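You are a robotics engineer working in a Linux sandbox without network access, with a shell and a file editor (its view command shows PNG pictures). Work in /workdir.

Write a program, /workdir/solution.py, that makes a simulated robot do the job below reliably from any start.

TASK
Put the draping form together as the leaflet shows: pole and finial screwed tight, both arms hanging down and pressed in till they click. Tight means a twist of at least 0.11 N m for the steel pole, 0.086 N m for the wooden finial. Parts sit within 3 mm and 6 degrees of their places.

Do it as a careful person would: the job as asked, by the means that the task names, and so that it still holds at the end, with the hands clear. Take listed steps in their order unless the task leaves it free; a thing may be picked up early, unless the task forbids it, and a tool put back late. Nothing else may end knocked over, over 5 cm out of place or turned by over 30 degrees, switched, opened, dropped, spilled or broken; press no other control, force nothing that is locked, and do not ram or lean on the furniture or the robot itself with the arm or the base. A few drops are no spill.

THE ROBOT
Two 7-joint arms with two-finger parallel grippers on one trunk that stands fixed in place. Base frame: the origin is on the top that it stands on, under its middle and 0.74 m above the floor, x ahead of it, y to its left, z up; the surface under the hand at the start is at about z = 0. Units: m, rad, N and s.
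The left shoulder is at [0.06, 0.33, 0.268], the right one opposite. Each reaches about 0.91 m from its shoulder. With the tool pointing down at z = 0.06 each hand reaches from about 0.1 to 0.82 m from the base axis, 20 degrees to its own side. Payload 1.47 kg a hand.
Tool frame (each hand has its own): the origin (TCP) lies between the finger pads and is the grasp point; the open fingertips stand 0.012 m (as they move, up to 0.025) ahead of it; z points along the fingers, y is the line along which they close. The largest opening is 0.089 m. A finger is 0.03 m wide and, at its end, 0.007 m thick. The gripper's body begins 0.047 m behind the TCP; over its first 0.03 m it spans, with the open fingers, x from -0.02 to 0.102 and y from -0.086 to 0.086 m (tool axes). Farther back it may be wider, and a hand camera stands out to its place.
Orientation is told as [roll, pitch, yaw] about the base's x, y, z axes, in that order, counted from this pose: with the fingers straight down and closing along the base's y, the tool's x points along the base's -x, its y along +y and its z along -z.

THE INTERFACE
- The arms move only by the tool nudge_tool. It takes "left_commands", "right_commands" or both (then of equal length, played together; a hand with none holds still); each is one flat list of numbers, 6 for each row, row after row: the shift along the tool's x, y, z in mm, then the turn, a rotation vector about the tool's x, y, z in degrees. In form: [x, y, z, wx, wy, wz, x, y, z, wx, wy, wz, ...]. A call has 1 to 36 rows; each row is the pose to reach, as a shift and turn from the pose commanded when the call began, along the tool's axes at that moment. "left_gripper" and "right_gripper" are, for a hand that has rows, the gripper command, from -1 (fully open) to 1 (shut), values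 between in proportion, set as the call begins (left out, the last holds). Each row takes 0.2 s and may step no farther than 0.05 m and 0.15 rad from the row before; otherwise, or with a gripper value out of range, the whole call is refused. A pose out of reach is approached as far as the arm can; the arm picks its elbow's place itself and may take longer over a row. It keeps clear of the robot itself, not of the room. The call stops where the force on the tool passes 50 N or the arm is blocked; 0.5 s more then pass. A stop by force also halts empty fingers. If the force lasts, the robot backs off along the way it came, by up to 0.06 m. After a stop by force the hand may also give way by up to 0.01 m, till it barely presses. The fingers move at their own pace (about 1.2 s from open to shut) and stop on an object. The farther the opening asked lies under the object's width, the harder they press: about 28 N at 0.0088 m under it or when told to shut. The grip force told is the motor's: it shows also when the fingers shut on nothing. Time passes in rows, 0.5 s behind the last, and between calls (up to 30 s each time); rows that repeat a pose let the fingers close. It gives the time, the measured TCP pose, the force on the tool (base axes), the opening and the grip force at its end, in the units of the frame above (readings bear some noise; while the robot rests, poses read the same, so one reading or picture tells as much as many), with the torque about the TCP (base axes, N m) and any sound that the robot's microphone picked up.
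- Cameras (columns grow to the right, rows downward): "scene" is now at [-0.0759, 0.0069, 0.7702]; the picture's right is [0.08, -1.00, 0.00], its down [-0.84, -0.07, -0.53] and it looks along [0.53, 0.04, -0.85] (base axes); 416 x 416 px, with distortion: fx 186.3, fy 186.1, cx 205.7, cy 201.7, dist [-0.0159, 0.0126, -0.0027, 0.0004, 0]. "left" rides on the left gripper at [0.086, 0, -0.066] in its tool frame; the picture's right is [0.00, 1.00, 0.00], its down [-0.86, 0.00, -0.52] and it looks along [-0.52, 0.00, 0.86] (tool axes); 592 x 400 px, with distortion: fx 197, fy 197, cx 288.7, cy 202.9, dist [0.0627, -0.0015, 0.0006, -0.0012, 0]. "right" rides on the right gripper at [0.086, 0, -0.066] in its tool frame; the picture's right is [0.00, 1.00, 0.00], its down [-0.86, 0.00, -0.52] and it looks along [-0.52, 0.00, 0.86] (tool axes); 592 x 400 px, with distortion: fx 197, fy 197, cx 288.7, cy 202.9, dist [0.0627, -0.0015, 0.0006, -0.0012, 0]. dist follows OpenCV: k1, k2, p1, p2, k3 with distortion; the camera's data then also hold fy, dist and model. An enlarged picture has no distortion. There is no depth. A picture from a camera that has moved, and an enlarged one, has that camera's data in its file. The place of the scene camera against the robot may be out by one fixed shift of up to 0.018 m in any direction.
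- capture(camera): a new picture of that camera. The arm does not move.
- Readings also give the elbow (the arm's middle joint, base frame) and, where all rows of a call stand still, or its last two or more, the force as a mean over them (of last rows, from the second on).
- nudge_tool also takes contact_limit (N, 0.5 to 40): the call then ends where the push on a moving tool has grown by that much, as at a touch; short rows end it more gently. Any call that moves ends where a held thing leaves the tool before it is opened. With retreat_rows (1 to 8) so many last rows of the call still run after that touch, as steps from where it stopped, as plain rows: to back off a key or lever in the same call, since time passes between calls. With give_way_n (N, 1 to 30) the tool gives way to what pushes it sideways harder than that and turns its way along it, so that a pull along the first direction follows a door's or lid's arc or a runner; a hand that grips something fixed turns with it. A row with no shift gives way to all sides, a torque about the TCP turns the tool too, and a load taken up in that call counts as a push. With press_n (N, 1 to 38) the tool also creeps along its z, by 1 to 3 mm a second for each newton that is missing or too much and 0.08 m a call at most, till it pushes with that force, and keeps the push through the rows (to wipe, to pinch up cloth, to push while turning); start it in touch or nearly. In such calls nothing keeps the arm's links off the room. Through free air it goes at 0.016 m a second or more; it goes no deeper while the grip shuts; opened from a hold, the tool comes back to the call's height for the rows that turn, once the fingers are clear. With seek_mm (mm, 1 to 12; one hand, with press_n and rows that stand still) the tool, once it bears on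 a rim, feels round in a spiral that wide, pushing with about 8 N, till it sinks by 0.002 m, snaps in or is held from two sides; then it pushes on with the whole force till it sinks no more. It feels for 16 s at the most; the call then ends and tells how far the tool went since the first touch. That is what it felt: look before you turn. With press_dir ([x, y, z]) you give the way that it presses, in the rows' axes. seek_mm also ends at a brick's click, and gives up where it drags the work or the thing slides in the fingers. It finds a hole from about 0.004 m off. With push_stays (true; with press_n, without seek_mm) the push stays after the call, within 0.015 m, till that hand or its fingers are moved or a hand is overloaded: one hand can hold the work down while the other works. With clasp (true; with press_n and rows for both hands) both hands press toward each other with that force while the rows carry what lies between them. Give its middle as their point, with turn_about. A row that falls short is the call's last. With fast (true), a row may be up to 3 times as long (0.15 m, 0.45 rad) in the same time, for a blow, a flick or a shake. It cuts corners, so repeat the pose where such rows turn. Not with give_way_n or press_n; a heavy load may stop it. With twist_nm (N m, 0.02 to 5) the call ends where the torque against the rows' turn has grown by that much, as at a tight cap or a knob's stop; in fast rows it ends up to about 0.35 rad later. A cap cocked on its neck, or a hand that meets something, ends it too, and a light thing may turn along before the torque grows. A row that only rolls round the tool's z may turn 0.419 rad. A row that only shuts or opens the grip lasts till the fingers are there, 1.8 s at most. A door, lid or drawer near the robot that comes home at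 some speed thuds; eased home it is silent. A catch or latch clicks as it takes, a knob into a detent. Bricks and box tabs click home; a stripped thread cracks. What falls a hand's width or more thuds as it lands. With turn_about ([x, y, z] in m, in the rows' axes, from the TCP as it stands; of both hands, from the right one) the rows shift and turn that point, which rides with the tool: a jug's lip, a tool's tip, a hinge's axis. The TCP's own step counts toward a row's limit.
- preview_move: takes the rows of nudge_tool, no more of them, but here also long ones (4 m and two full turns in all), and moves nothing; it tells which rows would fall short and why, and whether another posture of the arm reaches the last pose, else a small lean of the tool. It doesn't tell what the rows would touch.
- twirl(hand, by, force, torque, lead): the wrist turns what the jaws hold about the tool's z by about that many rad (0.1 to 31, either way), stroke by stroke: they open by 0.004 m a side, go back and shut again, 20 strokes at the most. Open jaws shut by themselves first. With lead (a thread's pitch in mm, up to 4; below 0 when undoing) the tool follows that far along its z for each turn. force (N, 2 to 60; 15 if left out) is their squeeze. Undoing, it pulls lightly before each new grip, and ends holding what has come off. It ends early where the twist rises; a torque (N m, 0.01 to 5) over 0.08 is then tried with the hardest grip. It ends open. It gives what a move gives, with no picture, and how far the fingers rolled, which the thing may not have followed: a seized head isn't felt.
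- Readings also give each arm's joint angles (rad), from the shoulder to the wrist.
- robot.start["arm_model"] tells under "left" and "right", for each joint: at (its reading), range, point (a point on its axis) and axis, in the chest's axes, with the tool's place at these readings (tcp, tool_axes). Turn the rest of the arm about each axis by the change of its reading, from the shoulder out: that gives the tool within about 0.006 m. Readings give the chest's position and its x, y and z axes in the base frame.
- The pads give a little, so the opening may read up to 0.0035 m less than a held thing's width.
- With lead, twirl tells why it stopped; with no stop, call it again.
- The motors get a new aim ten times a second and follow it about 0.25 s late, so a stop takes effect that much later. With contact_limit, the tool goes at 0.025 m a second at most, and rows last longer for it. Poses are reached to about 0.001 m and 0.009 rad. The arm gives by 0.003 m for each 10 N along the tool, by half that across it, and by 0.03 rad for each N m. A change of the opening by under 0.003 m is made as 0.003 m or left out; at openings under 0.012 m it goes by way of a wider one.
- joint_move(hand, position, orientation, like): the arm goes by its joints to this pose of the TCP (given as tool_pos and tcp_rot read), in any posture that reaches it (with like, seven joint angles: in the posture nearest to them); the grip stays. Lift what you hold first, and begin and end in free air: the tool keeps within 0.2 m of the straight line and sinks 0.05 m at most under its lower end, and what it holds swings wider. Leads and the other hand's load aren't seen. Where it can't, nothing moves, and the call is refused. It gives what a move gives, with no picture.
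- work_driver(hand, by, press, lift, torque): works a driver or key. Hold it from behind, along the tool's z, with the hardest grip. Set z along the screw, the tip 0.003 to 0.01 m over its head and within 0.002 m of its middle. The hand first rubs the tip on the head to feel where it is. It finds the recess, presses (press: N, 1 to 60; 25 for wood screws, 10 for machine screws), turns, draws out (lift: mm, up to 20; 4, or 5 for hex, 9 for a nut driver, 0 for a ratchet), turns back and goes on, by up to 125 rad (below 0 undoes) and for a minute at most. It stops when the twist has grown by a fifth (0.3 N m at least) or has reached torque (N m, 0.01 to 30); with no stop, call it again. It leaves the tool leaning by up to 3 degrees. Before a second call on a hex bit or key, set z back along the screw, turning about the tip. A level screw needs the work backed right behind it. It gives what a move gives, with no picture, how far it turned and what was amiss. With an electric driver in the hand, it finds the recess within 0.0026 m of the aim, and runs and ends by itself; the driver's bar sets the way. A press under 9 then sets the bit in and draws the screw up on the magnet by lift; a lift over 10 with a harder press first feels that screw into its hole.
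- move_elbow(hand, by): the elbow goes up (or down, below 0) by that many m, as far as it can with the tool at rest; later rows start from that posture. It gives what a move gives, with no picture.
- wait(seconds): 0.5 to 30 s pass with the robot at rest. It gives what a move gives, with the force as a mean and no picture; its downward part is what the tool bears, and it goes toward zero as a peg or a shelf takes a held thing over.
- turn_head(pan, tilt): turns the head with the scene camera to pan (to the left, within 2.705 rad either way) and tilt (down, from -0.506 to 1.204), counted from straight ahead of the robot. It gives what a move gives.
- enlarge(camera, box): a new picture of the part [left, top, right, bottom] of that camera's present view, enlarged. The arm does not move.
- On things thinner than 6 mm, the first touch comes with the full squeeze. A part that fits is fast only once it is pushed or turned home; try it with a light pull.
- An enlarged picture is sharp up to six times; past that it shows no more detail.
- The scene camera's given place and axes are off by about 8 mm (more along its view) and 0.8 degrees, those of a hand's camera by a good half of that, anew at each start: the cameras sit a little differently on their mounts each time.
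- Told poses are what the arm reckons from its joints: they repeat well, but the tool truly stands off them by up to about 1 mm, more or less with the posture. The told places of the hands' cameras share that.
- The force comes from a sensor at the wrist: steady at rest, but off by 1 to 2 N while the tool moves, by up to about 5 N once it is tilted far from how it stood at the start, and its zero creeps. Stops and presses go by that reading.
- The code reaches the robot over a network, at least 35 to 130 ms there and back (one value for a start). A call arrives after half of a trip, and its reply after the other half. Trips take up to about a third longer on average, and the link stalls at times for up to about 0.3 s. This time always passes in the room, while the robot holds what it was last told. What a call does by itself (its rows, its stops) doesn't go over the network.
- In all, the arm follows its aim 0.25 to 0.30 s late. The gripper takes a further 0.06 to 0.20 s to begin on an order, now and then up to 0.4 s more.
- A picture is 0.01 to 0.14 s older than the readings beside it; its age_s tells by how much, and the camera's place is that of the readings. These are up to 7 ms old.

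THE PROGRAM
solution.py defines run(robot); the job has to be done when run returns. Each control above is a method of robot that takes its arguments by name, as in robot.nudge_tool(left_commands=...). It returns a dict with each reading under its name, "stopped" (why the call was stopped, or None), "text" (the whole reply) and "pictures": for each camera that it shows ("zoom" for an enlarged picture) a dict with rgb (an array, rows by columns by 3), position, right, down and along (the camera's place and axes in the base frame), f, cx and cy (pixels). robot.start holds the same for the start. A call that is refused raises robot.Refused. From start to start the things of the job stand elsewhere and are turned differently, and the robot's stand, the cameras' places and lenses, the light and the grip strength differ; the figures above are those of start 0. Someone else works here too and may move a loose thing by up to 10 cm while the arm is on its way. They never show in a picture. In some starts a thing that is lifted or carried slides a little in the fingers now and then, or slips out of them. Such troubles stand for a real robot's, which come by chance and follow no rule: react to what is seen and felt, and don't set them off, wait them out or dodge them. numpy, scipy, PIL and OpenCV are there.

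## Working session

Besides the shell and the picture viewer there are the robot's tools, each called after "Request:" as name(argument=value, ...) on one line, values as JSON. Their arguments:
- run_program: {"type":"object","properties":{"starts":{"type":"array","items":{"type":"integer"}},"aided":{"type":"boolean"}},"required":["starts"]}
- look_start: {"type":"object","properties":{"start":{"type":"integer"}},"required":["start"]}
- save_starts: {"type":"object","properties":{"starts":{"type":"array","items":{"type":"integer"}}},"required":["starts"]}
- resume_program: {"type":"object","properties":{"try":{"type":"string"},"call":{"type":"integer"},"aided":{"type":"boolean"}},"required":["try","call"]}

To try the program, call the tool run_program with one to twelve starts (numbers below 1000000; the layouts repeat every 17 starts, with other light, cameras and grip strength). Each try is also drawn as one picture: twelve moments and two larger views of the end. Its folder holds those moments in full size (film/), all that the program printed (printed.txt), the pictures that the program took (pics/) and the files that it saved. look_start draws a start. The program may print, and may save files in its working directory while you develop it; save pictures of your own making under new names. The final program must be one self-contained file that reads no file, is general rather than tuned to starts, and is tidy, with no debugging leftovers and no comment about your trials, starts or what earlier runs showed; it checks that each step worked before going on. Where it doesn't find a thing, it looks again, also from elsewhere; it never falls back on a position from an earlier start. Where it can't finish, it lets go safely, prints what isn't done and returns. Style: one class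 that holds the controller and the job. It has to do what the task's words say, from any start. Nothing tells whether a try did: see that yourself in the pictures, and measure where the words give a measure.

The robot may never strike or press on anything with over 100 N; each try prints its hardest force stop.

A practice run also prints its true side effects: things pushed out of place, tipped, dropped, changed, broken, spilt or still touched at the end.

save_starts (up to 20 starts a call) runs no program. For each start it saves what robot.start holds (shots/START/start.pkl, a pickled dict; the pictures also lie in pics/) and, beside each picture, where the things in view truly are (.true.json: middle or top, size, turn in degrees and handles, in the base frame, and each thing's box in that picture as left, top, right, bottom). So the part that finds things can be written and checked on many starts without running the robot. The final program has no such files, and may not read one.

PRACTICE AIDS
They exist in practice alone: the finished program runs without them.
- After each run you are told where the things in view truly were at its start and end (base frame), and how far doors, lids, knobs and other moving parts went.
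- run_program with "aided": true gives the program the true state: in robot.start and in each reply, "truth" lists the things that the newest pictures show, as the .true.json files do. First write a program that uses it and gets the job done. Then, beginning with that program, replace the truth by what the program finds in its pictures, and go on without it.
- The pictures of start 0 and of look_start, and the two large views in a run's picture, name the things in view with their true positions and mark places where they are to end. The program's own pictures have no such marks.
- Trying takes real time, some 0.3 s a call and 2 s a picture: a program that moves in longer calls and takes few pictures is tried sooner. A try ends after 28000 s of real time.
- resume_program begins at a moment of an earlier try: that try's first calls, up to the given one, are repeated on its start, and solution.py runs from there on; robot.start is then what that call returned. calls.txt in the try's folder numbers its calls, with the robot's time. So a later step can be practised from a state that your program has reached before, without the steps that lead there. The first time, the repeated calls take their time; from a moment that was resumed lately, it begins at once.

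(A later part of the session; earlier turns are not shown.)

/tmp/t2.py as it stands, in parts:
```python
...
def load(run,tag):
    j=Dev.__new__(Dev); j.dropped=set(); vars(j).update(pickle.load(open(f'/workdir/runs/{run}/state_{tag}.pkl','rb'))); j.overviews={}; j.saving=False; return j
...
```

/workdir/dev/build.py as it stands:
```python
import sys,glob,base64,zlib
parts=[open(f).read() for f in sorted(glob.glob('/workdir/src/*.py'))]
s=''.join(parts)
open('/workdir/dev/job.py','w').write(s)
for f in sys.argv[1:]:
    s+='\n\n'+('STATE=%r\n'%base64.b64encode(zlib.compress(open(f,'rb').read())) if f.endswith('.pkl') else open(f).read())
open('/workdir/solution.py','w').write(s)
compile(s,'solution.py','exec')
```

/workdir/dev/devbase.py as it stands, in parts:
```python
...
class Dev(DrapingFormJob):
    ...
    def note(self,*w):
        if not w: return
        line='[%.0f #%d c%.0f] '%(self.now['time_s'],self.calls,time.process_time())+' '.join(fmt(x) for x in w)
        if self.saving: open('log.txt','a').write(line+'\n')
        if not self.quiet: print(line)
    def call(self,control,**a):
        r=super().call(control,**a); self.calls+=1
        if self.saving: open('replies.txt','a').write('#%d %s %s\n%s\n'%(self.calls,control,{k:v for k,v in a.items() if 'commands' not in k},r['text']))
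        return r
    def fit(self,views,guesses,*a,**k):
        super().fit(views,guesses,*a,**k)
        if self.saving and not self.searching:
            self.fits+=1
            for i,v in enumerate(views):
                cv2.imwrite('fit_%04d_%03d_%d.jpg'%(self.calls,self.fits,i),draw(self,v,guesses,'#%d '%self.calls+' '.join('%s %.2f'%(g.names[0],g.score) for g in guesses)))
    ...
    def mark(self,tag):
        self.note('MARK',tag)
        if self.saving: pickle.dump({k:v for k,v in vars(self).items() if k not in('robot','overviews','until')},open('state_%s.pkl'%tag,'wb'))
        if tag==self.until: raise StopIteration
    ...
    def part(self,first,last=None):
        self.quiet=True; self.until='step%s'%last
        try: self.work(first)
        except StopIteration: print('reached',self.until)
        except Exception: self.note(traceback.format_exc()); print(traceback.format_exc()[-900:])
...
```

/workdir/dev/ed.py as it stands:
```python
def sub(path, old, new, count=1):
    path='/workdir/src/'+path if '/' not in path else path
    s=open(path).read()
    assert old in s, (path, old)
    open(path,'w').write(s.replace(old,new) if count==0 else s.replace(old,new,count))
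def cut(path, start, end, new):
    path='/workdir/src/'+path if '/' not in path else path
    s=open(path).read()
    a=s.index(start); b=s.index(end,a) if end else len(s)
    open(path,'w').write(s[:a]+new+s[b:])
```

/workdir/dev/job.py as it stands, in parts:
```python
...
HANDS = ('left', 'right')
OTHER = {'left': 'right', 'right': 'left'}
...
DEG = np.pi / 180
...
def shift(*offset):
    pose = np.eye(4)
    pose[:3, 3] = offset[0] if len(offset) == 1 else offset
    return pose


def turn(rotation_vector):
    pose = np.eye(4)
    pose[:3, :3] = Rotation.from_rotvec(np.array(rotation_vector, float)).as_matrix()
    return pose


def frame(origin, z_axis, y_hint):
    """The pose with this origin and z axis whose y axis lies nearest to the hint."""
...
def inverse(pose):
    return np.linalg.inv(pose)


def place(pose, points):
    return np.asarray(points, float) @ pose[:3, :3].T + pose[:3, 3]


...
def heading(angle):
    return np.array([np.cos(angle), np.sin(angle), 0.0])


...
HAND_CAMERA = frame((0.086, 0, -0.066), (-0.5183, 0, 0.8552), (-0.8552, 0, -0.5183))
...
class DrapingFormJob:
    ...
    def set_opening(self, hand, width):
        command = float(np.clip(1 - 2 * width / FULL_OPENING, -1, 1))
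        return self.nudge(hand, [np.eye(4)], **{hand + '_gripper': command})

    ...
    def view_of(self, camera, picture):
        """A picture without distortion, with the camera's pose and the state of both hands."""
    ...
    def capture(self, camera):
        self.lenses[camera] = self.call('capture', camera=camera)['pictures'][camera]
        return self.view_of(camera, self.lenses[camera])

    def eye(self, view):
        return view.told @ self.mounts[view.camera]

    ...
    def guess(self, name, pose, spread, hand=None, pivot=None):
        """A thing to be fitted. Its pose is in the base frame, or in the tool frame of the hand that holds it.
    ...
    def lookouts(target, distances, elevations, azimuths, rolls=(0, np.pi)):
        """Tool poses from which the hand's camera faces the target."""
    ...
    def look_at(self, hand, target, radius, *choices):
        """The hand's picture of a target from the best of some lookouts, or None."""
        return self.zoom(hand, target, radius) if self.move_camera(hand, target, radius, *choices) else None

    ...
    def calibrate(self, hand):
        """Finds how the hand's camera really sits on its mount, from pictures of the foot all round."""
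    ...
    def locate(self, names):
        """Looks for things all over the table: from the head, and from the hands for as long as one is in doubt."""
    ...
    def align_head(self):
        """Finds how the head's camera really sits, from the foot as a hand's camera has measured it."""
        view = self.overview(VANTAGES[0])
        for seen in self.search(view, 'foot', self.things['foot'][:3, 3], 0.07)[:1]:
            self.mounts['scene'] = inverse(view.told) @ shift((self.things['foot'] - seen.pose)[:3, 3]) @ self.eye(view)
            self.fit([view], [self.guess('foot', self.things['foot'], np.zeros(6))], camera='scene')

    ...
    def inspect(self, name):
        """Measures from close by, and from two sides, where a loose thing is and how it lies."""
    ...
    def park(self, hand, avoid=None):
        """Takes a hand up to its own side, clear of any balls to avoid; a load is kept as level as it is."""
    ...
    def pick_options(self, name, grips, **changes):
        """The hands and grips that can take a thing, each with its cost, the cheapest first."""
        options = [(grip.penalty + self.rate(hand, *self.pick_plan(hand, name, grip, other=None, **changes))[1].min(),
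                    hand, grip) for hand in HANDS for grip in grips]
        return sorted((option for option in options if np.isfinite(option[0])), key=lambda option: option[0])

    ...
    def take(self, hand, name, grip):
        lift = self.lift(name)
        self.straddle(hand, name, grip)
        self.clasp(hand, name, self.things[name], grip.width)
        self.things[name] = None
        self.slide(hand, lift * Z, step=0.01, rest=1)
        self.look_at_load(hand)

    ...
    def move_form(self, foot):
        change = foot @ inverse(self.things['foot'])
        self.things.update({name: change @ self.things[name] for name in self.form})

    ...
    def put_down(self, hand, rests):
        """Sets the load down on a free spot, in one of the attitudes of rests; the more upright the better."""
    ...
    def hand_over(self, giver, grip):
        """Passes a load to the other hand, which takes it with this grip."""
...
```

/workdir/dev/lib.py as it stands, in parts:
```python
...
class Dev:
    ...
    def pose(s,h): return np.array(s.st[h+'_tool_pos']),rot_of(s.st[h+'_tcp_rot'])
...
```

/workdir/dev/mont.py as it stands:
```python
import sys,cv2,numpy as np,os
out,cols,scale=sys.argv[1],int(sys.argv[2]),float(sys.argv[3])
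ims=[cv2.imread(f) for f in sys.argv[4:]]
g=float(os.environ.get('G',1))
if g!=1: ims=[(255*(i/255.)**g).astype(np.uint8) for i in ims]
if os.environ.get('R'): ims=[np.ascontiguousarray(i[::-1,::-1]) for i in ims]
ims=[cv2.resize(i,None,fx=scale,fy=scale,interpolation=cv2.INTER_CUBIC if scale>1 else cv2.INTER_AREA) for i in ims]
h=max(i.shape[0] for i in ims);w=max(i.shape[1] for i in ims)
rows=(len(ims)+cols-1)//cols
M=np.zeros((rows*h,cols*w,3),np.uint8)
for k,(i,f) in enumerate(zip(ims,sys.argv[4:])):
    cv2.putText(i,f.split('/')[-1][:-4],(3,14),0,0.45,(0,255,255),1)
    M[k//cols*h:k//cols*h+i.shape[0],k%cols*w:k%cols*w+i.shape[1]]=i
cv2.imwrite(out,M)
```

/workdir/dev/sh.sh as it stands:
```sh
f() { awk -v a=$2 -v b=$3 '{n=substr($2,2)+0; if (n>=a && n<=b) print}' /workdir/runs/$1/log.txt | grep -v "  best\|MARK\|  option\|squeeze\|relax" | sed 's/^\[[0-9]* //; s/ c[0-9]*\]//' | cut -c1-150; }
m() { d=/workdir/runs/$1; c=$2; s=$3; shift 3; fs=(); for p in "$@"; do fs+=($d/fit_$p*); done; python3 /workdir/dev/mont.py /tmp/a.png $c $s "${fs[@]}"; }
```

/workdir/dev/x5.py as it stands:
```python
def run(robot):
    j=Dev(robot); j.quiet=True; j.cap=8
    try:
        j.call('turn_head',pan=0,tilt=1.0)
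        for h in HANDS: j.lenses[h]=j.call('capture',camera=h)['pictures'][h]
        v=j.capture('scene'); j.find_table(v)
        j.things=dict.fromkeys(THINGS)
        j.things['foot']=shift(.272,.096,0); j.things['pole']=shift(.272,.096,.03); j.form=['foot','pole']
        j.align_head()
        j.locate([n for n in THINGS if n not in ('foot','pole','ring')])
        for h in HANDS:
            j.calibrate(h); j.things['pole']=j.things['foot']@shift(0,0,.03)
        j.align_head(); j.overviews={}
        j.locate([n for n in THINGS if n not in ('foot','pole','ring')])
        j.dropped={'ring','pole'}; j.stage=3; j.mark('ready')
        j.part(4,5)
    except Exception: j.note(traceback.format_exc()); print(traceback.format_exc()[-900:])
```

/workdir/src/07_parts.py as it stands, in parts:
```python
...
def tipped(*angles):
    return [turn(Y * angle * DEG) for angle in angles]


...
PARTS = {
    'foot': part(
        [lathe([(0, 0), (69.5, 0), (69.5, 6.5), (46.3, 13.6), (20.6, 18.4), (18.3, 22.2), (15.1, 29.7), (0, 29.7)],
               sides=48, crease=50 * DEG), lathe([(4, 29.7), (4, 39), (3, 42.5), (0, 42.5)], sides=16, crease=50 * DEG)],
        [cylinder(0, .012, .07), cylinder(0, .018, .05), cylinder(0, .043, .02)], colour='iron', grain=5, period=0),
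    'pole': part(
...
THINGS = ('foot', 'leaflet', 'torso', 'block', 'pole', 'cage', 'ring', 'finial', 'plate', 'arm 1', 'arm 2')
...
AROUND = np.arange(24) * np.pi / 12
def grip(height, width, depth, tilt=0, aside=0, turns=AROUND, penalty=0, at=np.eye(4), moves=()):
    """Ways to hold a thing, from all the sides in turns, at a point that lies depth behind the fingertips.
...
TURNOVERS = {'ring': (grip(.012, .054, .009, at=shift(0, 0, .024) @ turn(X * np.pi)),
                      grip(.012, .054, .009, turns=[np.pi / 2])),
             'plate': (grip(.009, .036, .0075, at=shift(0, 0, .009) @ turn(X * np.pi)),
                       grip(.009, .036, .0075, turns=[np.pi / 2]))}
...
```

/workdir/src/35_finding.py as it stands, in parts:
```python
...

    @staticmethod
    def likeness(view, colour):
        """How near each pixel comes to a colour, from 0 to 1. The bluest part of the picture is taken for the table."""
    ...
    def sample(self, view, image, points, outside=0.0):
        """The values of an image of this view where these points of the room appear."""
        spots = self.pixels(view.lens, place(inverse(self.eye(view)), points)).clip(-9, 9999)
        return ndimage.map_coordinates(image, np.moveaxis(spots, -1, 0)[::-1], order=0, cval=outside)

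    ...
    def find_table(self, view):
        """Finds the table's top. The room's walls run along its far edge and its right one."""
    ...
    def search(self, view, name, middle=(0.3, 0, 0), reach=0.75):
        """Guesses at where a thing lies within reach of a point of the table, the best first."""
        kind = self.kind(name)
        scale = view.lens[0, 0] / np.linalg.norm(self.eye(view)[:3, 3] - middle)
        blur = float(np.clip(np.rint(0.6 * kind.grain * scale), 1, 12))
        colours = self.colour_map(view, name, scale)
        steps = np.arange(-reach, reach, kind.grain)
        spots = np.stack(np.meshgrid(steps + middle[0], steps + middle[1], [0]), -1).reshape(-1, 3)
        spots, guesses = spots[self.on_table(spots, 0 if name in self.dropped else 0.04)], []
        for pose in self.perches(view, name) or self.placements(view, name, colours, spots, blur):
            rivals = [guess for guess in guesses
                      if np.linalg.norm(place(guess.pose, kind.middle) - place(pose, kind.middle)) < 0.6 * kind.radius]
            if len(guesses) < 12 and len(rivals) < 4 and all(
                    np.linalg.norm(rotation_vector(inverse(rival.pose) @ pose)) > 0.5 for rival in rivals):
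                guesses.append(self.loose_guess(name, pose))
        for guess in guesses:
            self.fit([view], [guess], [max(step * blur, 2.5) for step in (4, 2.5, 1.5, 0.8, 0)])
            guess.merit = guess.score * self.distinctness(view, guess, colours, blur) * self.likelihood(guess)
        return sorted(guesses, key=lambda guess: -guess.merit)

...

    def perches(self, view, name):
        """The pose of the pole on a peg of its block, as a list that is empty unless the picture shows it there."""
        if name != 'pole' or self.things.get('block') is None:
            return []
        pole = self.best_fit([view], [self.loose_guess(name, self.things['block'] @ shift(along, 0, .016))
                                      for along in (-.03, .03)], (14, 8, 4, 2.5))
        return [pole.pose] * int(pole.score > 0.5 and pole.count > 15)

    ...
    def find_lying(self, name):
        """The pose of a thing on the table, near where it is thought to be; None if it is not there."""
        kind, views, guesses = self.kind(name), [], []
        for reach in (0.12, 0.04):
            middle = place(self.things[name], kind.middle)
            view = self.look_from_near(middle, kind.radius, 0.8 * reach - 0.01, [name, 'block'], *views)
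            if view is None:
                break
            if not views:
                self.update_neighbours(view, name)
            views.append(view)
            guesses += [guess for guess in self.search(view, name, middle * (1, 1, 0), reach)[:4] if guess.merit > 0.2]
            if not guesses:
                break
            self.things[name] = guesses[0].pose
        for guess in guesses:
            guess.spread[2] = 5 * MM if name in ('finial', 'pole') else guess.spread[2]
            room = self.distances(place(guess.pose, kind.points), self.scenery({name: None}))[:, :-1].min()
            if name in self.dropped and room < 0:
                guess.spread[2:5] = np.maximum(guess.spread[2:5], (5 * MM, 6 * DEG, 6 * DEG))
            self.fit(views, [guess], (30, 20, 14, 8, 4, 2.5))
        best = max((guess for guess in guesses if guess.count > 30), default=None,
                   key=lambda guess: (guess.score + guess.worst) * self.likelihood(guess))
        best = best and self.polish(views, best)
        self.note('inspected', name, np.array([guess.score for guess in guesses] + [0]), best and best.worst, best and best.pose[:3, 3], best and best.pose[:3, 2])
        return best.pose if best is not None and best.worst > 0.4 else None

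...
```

View /tmp/a.png

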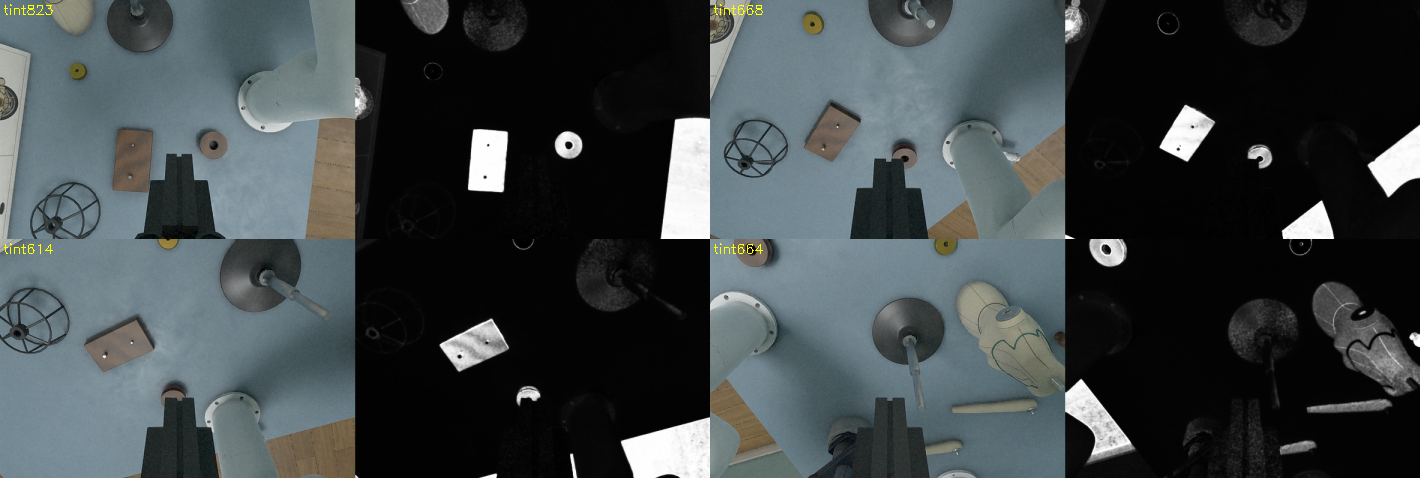

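```bash
cd /workdir; cat > dev/tmp_e.py <<'EOF'
exec(open('/workdir/dev/ed.py').read())
cut('35_finding.py', '''    @staticmethod
    def likelihood(guess):''', '''    def perches''', '''    def likelihood(self, views, guess):
        """Less than one for a part that lies otherwise than such parts are laid out, or than its colours tell."""
        name, upness = guess.names[0], guess.pose[2, 2]
        if name == 'ring' and abs(upness) > 0.9:
            top = place(guess.pose, [0.018 * heading(angle) + 0.024 * Z * (upness > 0) for angle in AROUND])
            velvet, wood = (sum(self.sample(view, self.likeness(view, colour), top).sum() for view in views)
                            for colour in ('velvet', 'wood'))
            return 1 if (wood > velvet) == (upness < 0) else 0.6
        return 1 if name.split()[0] in ('arm', 'finial') or upness > 0.99 else 0.8

''')
sub('35_finding.py', "* self.likelihood(guess)\n        return sorted", "* self.likelihood([view], guess)\n        return sorted")
sub('35_finding.py', "* self.likelihood(guess))", "* self.likelihood(views, guess))")
EOF
python3 dev/tmp_e.py; python3 dev/build.py dev/devbase.py dev/x5.py; cat > dev/t9.py <<'EOF'
exec(open('/tmp/t2.py').read().split("if __name__")[0])
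import json
j=load('051_start109','step3'); j.quiet=True
j.things=dict.fromkeys(THINGS); j.dropped={'ring'}
j.mounts={k:np.eye(4) for k in j.mounts}
def pic(n,cam,kind='zoom'):
    p=json.load(open(f'/workdir/runs/054_start110/pics/{n}_{kind}.json')); p['rgb']=cv2.imread(f'/workdir/runs/054_start110/pics/{n}_{kind}.png')[:,:,::-1].copy()
    v=j.view_of(cam,p); v.balls=[np.array([(0,0,-5.)]),np.array([.01])]
    if cam!='scene': v.tools[cam]=v.told@inverse(HAND_CAMERA); v.openings[cam]=0
    return v
j.find_table(pic(600,'scene','scene'))
j.things['foot']=shift(.272,.096,0); j.things['pole']=shift(.272,.096,.03)
j.things['block']=j.search(pic(823,'left'),'block')[0].pose; print(j.things['block'][:3,3])
for n in (823,668,614,664,611,820,630):
    v=pic(n,'left')
    t=time.time(); G=j.search(v,'ring'); print(n,round(time.time()-t,1),[(float(round(g.merit,2)),float(round(g.score,2)),place(g.pose,PARTS['ring'].middle).round(3).tolist(),float(round(g.pose[2,2],2))) for g in G[:3]])
EOF
python3 - < dev/t9.py; grep -n "slip\|stop" runs/054_start110/calls.txt | head; sed -n 470,530p runs/054_start110/calls.txt | awk '{printf "%s:%s:%s ", $1,$2,substr($4,1,5)} END{print ""}'
```

```text
[0.3544 0.3716 0.    ]
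823 0.5 [(0.84, 0.9, [0.194, 0.388, 0.012], -1.0), (0.54, 0.96, [0.193, 0.389, 0.012], 1.0), (0.36, 0.58, [0.205, 0.379, 0.028], 0.07)]
668 0.5 [(0.44, 0.86, [0.191, 0.393, 0.012], 1.0), (0.42, 0.69, [0.005, 0.501, 0.028], 0.06), (0.41, 0.63, [0.199, 0.376, 0.028], 0.07)]
614 0.5 [(0.56, 0.88, [0.209, 0.374, 0.028], 0.06), (0.53, 0.86, [0.205, 0.374, 0.028], 0.06), (0.4, 0.71, [-0.078, 0.317, 0.028], 0.06)]
664 0.7 [(0.79, 0.97, [0.196, 0.383, 0.012], -1.0), (0.43, 0.8, [0.192, 0.385, 0.012], 1.0), (0.31, 0.6, [-0.089, 0.278, 0.028], 0.06)]
611 0.7 [(0.8, 0.97, [0.196, 0.383, 0.012], -1.0), (0.5, 0.92, [0.192, 0.384, 0.012], 1.0), (0.36, 0.56, [0.202, 0.372, 0.028], 0.06)]
820 0.7 [(0.19, 0.43, [0.399, 0.066, 0.012], -1.0), (0.18, 0.61, [0.466, -0.185, 0.028], 0.06), (0.18, 0.58, [0.408, 0.067, 0.028], 0.05)]
630 0.6 [(0.64, 0.81, [0.192, 0.398, 0.012], -1.0), (0.23, 0.3, [0.191, 0.455, 0.012], 1.0), (0.17, 0.34, [0.125, 0.748, 0.028], 0.06)]
470:752.1:nudge 471:752.1:enlar 472:754.5:joint 473:757.7:joint 474:758.7:nudge 475:758.8:enlar 476:760.6:joint 477:761.7:nudge 478:761.8:enlar 479:764.6:joint 480:767.6:joint 481:770.0:joint 482:771.1:nudge 483:771.2:enlar 484:774.0:joint 485:775.3:joint 486:777.7:joint 487:778.8:nudge 488:778.8:enlar 489:783.8:joint 490:785.2:joint 491:787.4:joint 492:787.4:captu 493:787.5:enlar 494:787.6:enlar 495:787.7:enlar 496:787.8:enlar 497:787.9:enlar 498:788.0:enlar 499:788.3:captu 500:788.4:enlar 501:788.5:enlar 502:788.6:enlar 503:788.7:enlar 504:788.8:enlar 505:788.9:enlar 506:789.0:enlar 507:789.0:enlar 508:792.4:joint 509:794.2:joint 510:795.2:nudge 511:795.3:enlar 512:797.4:joint 513:798.4:nudge 514:798.5:enlar 515:800.7:joint 516:801.7:nudge 517:801.8:enlar 518:804.2:joint 519:807.2:joint 520:808.2:nudge 521:808.3:enlar 522:810.8:joint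 523:811.8:nudge 524:811.9:enlar 525:814.5:joint 526:817.5:joint 527:818.7:joint 528:819.9:joint 529:820.9:joint 530:822.0:nudge 
```

```bash
cd /workdir; sed -n 350,470p runs/054_start110/calls.txt | awk '{printf "%s:%s:%s ", $1,$2,substr($4,1,5)} END{print ""}'
```

```text
350:556.6:twirl 351:560.4:nudge 352:568.8:twirl 353:572.8:nudge 354:580.5:twirl 355:584.6:nudge 356:592.3:twirl 357:596.2:nudge 358:611.5:twirl 359:615.0:nudge 360:616.2:nudge 361:617.9:nudge 362:618.0:enlar 363:620.5:joint 364:622.0:joint 365:622.1:captu 366:622.2:enlar 367:622.3:enlar 368:622.4:enlar 369:622.5:enlar 370:622.6:enlar 371:622.7:enlar 372:625.4:nudge 373:628.9:joint 374:631.8:joint 375:634.2:joint 376:635.9:joint 377:637.6:joint 378:639.0:nudge 379:639.1:enlar 380:641.1:nudge 381:642.1:nudge 382:643.2:nudge 383:644.6:nudge 384:645.6:nudge 385:646.7:nudge 386:647.8:nudge 387:648.8:nudge 388:649.8:nudge 389:650.9:nudge 390:651.9:nudge 391:653.0:nudge 392:654.0:nudge 393:655.1:nudge 394:656.1:nudge 395:657.2:nudge 396:658.2:nudge 397:659.6:nudge 398:661.1:nudge 399:663.7:joint 400:665.8:joint 401:668.2:joint 402:669.9:joint 403:670.0:captu 404:670.1:enlar 405:670.2:enlar 406:670.3:enlar 407:670.4:enlar 408:670.5:enlar 409:670.5:enlar 410:674.6:joint 411:675.6:nudge 412:675.7:enlar 413:679.3:joint 414:681.5:joint 415:682.5:nudge 416:682.6:enlar 417:685.2:nudge 418:687.9:joint 419:690.2:joint 420:691.3:nudge 421:691.4:enlar 422:693.0:nudge 423:693.0:enlar 424:694.1:nudge 425:696.2:nudge 426:697.2:nudge 427:699.2:nudge 428:701.7:nudge 429:701.8:enlar 430:704.1:joint 431:706.8:joint 432:706.9:captu 433:707.0:enlar 434:707.1:enlar 435:707.2:enlar 436:707.3:enlar 437:707.4:enlar 438:707.5:enlar 439:711.4:joint 440:712.5:nudge 441:712.5:enlar 442:715.0:joint 443:716.4:joint 444:717.6:joint 445:718.6:nudge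 446:718.7:enlar 447:722.3:joint 448:723.7:joint 449:725.1:joint 450:726.2:nudge 451:726.3:enlar 452:736.8:joint 453:739.1:joint 454:739.2:captu 455:739.2:enlar 456:739.4:enlar 457:739.4:enlar 458:739.5:enlar 459:739.6:enlar 460:739.7:enlar 461:739.8:enlar 462:739.9:enlar 463:742.2:joint 464:744.1:nudge 465:744.1:enlar 466:746.2:joint 467:747.2:nudge 468:747.3:enlar 469:750.2:joint 470:752.1:nudge 
```

Request:
resume_program(try="054_start110", call=432)

```text
start 110: the program ran to its end; ended at 738 s after 23 calls; force stops 0; side effects: none; picture: runs/055_start110/film.png
truly, at the start (base frame, m): cast iron foot middle [0.219, 0.166, 0.022], turned -160.0 degrees; ring pincushion middle [0.236, 0.4, 0.012], turned -179.0 degrees; skirt cage middle [0.499, 0.443, 0.039], turned -111.0 degrees; linen torso middle [0.398, 0.036, 0.131], turned -101.0 degrees; neck plate middle [0.423, 0.169, 0.005], turned 52.0 degrees; steel pole middle [0.365, 0.403, 0.119], turned -109.0 degrees; wooden finial middle [0.149, 0.031, 0.015], turned 56.0 degrees; padded arm middle [0.089, -0.163, 0.016], turned 61.0 degrees; padded arm middle [0.287, -0.17, 0.016], turned 53.0 degrees; peg block middle [0.355, 0.375, 0.015], turned -109.0 degrees; draping form leaflet middle [0.669, 0.275, 0.133], turned -109.0 degrees
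truly, at the end (base frame, m): cast iron foot middle [0.272, 0.096, 0.022], turned -165.0 degrees; ring pincushion middle [0.275, 0.378, 0.012], turned 147.0 degrees; skirt cage middle [0.499, 0.443, 0.039], turned -111.0 degrees; linen torso middle [0.398, 0.036, 0.131], turned -101.0 degrees; neck plate middle [0.423, 0.169, 0.005], turned 52.0 degrees; steel pole middle [0.272, 0.096, 0.133], turned -169.0 degrees; wooden finial middle [0.477, -0.118, 0.021], turned -156.0 degrees; padded arm middle [0.089, -0.163, 0.016], turned 61.0 degrees; padded arm middle [0.287, -0.17, 0.016], turned 53.0 degrees; peg block middle [0.355, 0.375, 0.015], turned -109.0 degrees
Traceback (most recent call last):
  File "solution.py", line 2836, in run
    j.calibrate(h); j.things['pole']=j.things['foot']@shift(0,0,.03)
    ~~~~~~~~~~~^^^
  File "solution.py", line 1159, in calibrate
    raise Setback(f'the {hand} camera could not be checked against the foot')
<run_path>.Setback: the left camera could not be checked against the foot
```

```bash
cd /workdir; cat runs/055_start110/log.txt; ls runs/055_start110; source dev/sh.sh; python3 dev/mont.py /tmp/a.png 4 0.6 $(ls runs/055_start110/fit_*.jpg | tail -12)
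```

```text
[708 #13 c2]   located scene leaflet 0.6782 [0.6705 0.2716 -0]
[708 #13 c4]   located scene torso 0.8662 [0.3998 0.0342 0]
[708 #13 c5]   located scene block 0.9157 [0.3583 0.3751 -0]
[708 #13 c6]   located scene cage 0.9248 [0.5038 0.4421 0.0001]
[708 #13 c10]   located scene finial 0.8864 [0.4739 -0.1199 0]
[708 #13 c10]   located scene plate 0.9337 [0.4241 0.1678 -0]
[708 #13 c12]   located scene arm 1 0.8608 [0.1502 -0.2029 0.0257]
[708 #13 c13]   located scene arm 2 0.8592 [0.3426 -0.2205 0.0259]
[708 #13 c13]   best left 18 9 25.56 [-0.20 -0.55 0.62 2.92 1.09 0.95 0.97]
[728 #18 c13]   best left 18 8 23.27 [0.52 -0.06 0.74 2.52 -0.46 1.00 -0.70]
[737 #23 c14] calibrated left 2 0.6891 [0.2727 0.0927 0] [1.41 0.03 2.44] [0.67 -0.59 -1.09]
[737 #23 c14] Traceback (most recent call last):
  File "solution.py", line 2836, in run
    j.calibrate(h); j.things['pole']=j.things['foot']@shift(0,0,.03)
    ~~~~~~~~~~~^^^
  File "solution.py", line 1159, in calibrate
    raise Setback(f'the {hand} camera could not be checked against the foot')
<run_path>.Setback: the left camera could not be checked against the foot

calls.txt
film
film.png
fit_0013_001_s.jpg
fit_0013_002_0.jpg
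fit_0013_003_s.jpg
fit_0013_004_s.jpg
fit_0013_005_s.jpg
fit_0013_006_s.jpg
fit_0013_007_s.jpg
fit_0013_008_s.jpg
fit_0013_009_s.jpg
fit_0013_010_s.jpg
fit_0023_011_0.jpg
fit_0023_011_1.jpg
log.txt
pics
printed.txt
rec_0013.pkl
rec_0018.pkl
rec_0023.pkl
replies.txt
solution.py
```

View /tmp/a.png

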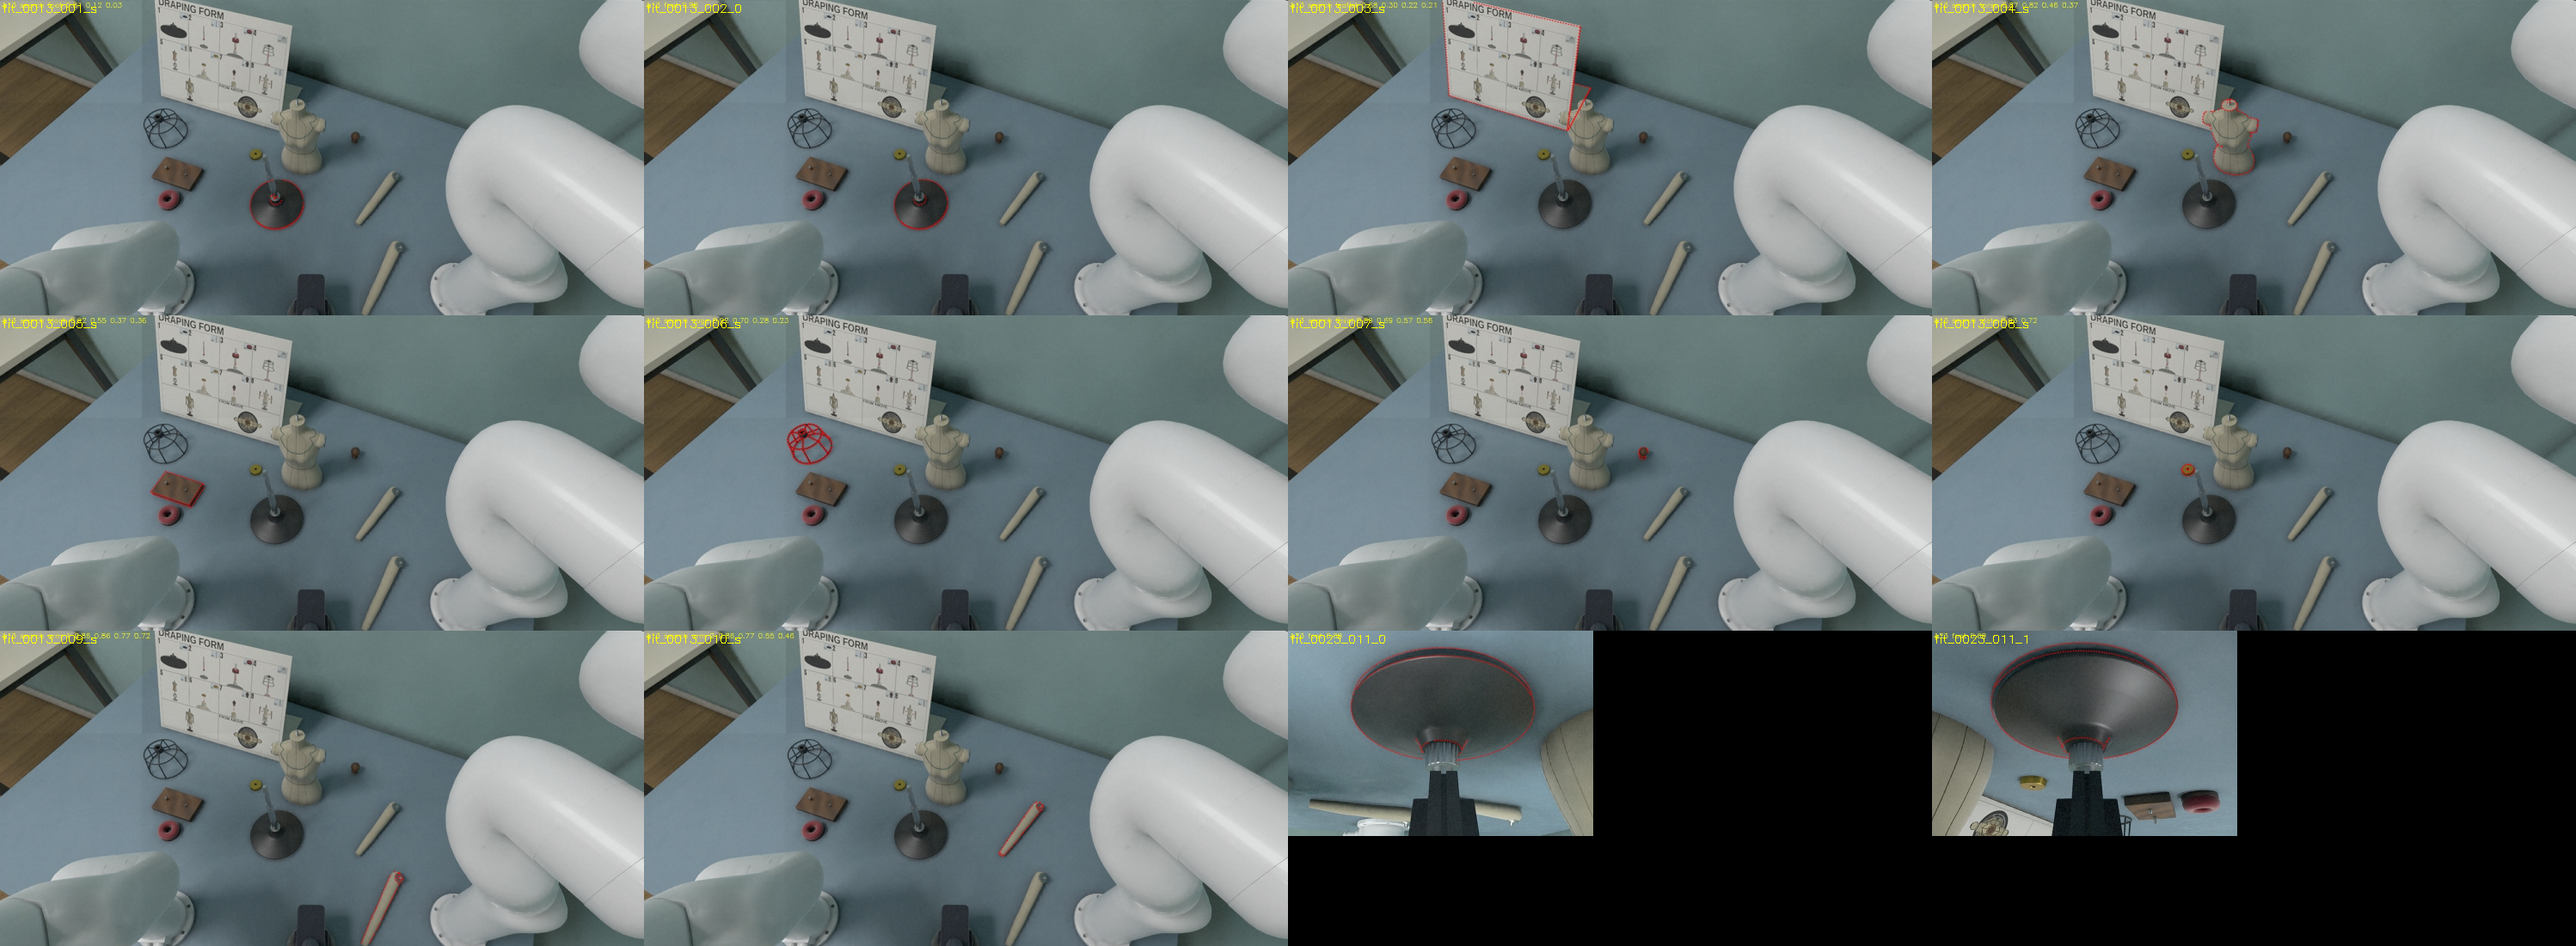

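```bash
cd /workdir; cat > dev/x5.py <<'EOF'
def run(robot):
    j=Dev(robot); j.quiet=True; j.cap=8
    try:
        j.call('turn_head',pan=0,tilt=1.0)
        for h in HANDS: j.lenses[h]=j.call('capture',camera=h)['pictures'][h]
        v=j.capture('scene'); j.find_table(v)
        j.things=dict.fromkeys(THINGS)
        j.things['foot']=shift(.272,.096,0); j.things['pole']=shift(.272,.096,.03); j.form=['foot','pole']
        j.align_head()
        j.locate([n for n in THINGS if n not in ('foot','pole')])
        plain=j.look_at
        j.look_at=lambda h,t,r,l,i,*a: plain(h,t,r,l,list(i)+['pole'],*a)
        for h in HANDS:
            j.set_opening(h,.08); j.calibrate(h); j.things['pole']=j.things['foot']@shift(0,0,.03)
        del j.look_at
        j.align_head(); j.overviews={}
        j.locate([n for n in THINGS if n not in ('foot','pole')])
        j.dropped={'ring','pole'}; j.stage=3; j.mark('ready')
        j.inspect('ring')
        taking,picking=TURNOVERS['ring']
        picking=grip(.012,.054,.009); taking=grip(.012,.054,.009,turns=[np.pi/2],at=shift(0,0,.024)@turn(X*np.pi))
        giver=j.pick_options('ring',[picking])[0][1]
        j.take(giver,'ring',picking); hold=j.held[giver][1]; j.held[giver]='ring',frame(hold[:3,3],hold[:3,2],Y)
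        j.hand_over(giver,taking)
        j.free_spots=lambda *a,**k: [np.array([.194,.386,.02]),np.array([.21,.39,.02])]
        j.put_down(OTHER[giver],tipped(180))
        del j.free_spots
        j.things['ring']=None; j.mark('flipped')
        j.part(4,4)
    except Exception: j.note(traceback.format_exc()); print(traceback.format_exc()[-900:])
EOF
python3 dev/build.py dev/devbase.py dev/x5.py
```

```text
(no output)
```

Request:
resume_program(try="054_start110", call=432)

```text
start 110: the program ran to its end; ended at 749 s after 31 calls; force stops 0; side effects: none; picture: runs/056_start110/film.png
truly, at the start (base frame, m): cast iron foot middle [0.219, 0.166, 0.022], turned -160.0 degrees; ring pincushion middle [0.236, 0.4, 0.012], turned -179.0 degrees; skirt cage middle [0.499, 0.443, 0.039], turned -111.0 degrees; linen torso middle [0.398, 0.036, 0.131], turned -101.0 degrees; neck plate middle [0.423, 0.169, 0.005], turned 52.0 degrees; steel pole middle [0.365, 0.403, 0.119], turned -109.0 degrees; wooden finial middle [0.149, 0.031, 0.015], turned 56.0 degrees; padded arm middle [0.089, -0.163, 0.016], turned 61.0 degrees; padded arm middle [0.287, -0.17, 0.016], turned 53.0 degrees; peg block middle [0.355, 0.375, 0.015], turned -109.0 degrees; draping form leaflet middle [0.669, 0.275, 0.133], turned -109.0 degrees
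truly, at the end (base frame, m): cast iron foot middle [0.272, 0.096, 0.022], turned -165.0 degrees; ring pincushion middle [0.275, 0.378, 0.012], turned 147.0 degrees; skirt cage middle [0.499, 0.443, 0.039], turned -111.0 degrees; linen torso middle [0.398, 0.036, 0.131], turned -101.0 degrees; neck plate middle [0.423, 0.169, 0.005], turned 52.0 degrees; steel pole middle [0.272, 0.096, 0.133], turned -169.0 degrees; wooden finial middle [0.477, -0.118, 0.021], turned -156.0 degrees; padded arm middle [0.089, -0.163, 0.016], turned 61.0 degrees; padded arm middle [0.287, -0.17, 0.016], turned 53.0 degrees; peg block middle [0.355, 0.375, 0.015], turned -109.0 degrees
Traceback (most recent call last):
  File "solution.py", line 2838, in run
    j.set_opening(h,.08); j.calibrate(h); j.things['pole']=j.things['foot']@shift(0,0,.03)
                          ~~~~~~~~~~~^^^
  File "solution.py", line 1159, in calibrate
    raise Setback(f'the {hand} camera could not be checked against the foot')
<run_path>.Setback: the left camera could not be checked against the foot
```

```bash
cd /workdir; tail -n +9 runs/056_start110/log.txt | head -20; python3 dev/mont.py /tmp/a.png 3 0.6 $(ls runs/056_start110/fit_*.jpg | tail -3)
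```

```text
[708 #13 c13]   located scene arm 2 0.8615 [0.3432 -0.2203 0.0261]
[708 #13 c14]   best left 288 219 0.4399 [-0.08 -0.66 0.35 2.06 0.17 1.67 1.01]
[726 #16 c15]   best left 288 226 0.1789 [-0.04 -0.59 0.35 2.03 0.23 1.63 -0.77]
[732 #20 c15]   located left ring 0.8424 [0.2746 0.3786 -0]
[734 #21 c15]   best left 18 0 inf [0 0 0 0 0 0 0]
[734 #21 c15]   best left 18 0 inf [0 0 0 0 0 0 0]
[734 #21 c15]   best left 18 0 inf [0 0 0 0 0 0 0]
[734 #21 c15]   best left 18 0 inf [0 0 0 0 0 0 0]
[734 #21 c16]   best left 18 9 2.902 [-0.02 -0.50 0.45 2.93 1.02 0.86 1.02]
[740 #25 c16]   best left 18 6 0.8681 [0.39 -0.07 0.87 2.52 -0.45 0.99 -0.71]
[748 #31 c16]   best left 18 0 inf [0 0 0 0 0 0 0]
[748 #31 c17] calibrated left 2 0.8414 [0.2727 0.0945 0] [-0.56 -2.09 0.01] [0.1199 -0.1735 -0.1991]
[748 #31 c17] Traceback (most recent call last):
  File "solution.py", line 2838, in run
    j.set_opening(h,.08); j.calibrate(h); j.things['pole']=j.things['foot']@shift(0,0,.03)
                          ~~~~~~~~~~~^^^
  File "solution.py", line 1159, in calibrate
    raise Setback(f'the {hand} camera could not be checked against the foot')
<run_path>.Setback: the left camera could not be checked against the foot
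```

View /tmp/a.png

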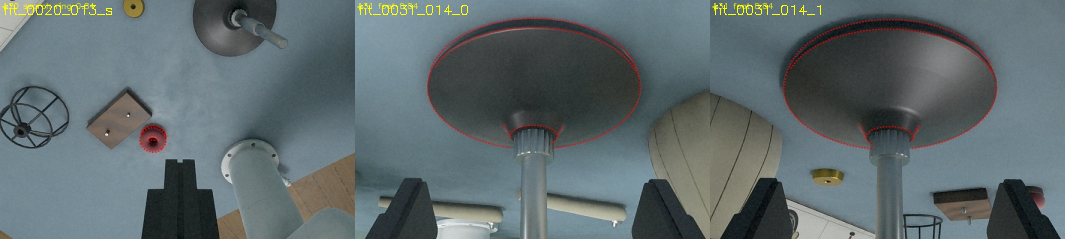

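```bash
cd /workdir; head -9 runs/056_start110/log.txt; python3 - <<'EOF'
s=open('dev/x5.py').read()
a=s.index("        plain=j.look_at"); b=s.index("        j.align_head(); j.overviews={}")
s=s[:a]+'''        for h in HANDS:
            j.set_opening(h,.08); j.park(OTHER[h]); t=place(j.things['foot'],(0,0,.02)); V=[]
            for d,e,az in ((.4,65,0),(.4,65,120),(.4,65,240),(.19,28,300),(.19,28,60),(.2,28,180),(.2,28,0)):
                V.append(j.look_at(h,t,.08,j.lookouts(t,[d,d+.04],[e*DEG,(e+8)*DEG],(az+np.arange(-40,41,10))*DEG,rolls=[0]),['foot','pole']))
            V=[v for v in V if v is not None]; g=j.guess('foot',j.things['foot'],(1,1,.2,0,0,0))
            j.fit(V,[g],(40,30,20,14,8,4,2.5),camera=h); j.note('cal',h,len(V),g.score,g.pose[:3,3]); j.move_form(g.pose)
'''+s[b:]
open('dev/x5.py','w').write(s)
EOF
python3 dev/build.py dev/devbase.py dev/x5.py
```

```text
[708 #13 c2]   located scene leaflet 0.6758 [0.6706 0.2716 -0]
[708 #13 c4]   located scene torso 0.8454 [0.3997 0.0342 0]
[708 #13 c5]   located scene block 0.9099 [0.3583 0.375 -0]
[708 #13 c6]   located scene cage 0.9131 [0.5038 0.442 0.0001]
[708 #13 c6]   located scene ring 0.5433 [0.2807 0.3782 -0]
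[708 #13 c10]   located scene finial 0.7626 [0.4737 -0.1198 0]
[708 #13 c10]   located scene plate 0.9301 [0.4245 0.1675 -0]
[708 #13 c12]   located scene arm 1 0.8873 [0.1506 -0.203 0.0257]
[708 #13 c13]   located scene arm 2 0.8615 [0.3432 -0.2203 0.0261]
```

Request:
resume_program(try="054_start110", call=432)

```text
start 110: the program ran to its end; ended at 981 s after 118 calls; force stops 0; side effects: form cushion is still touched; picture: runs/057_start110/film.png
truly, at the start (base frame, m): cast iron foot middle [0.219, 0.166, 0.022], turned -160.0 degrees; ring pincushion middle [0.236, 0.4, 0.012], turned -179.0 degrees; skirt cage middle [0.499, 0.443, 0.039], turned -111.0 degrees; linen torso middle [0.398, 0.036, 0.131], turned -101.0 degrees; neck plate middle [0.423, 0.169, 0.005], turned 52.0 degrees; steel pole middle [0.365, 0.403, 0.119], turned -109.0 degrees; wooden finial middle [0.149, 0.031, 0.015], turned 56.0 degrees; padded arm middle [0.089, -0.163, 0.016], turned 61.0 degrees; padded arm middle [0.287, -0.17, 0.016], turned 53.0 degrees; peg block middle [0.355, 0.375, 0.015], turned -109.0 degrees; draping form leaflet middle [0.669, 0.275, 0.133], turned -109.0 degrees
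truly, at the end (base frame, m): cast iron foot middle [0.272, 0.096, 0.022], turned -165.0 degrees; ring pincushion middle [0.43, -0.238, 0.396], turned -17.0 degrees; skirt cage middle [0.499, 0.443, 0.039], turned -111.0 degrees; linen torso middle [0.398, 0.036, 0.131], turned -101.0 degrees; neck plate middle [0.423, 0.169, 0.005], turned 52.0 degrees; steel pole middle [0.272, 0.096, 0.133], turned -169.0 degrees; wooden finial middle [0.477, -0.118, 0.021], turned -156.0 degrees; padded arm middle [0.089, -0.163, 0.016], turned 61.0 degrees; padded arm middle [0.287, -0.17, 0.016], turned 53.0 degrees
Traceback (most recent call last):
  File "solution.py", line 2851, in run
    j.put_down(OTHER[giver],tipped(180))
    ~~~~~~~~~~^^^^^^^^^^^^^^^^^^^^^^^^^^
  File "solution.py", line 1829, in put_down
    raise Setback(f'no place was found for the {name}')
<run_path>.Setback: no place was found for the ring
```

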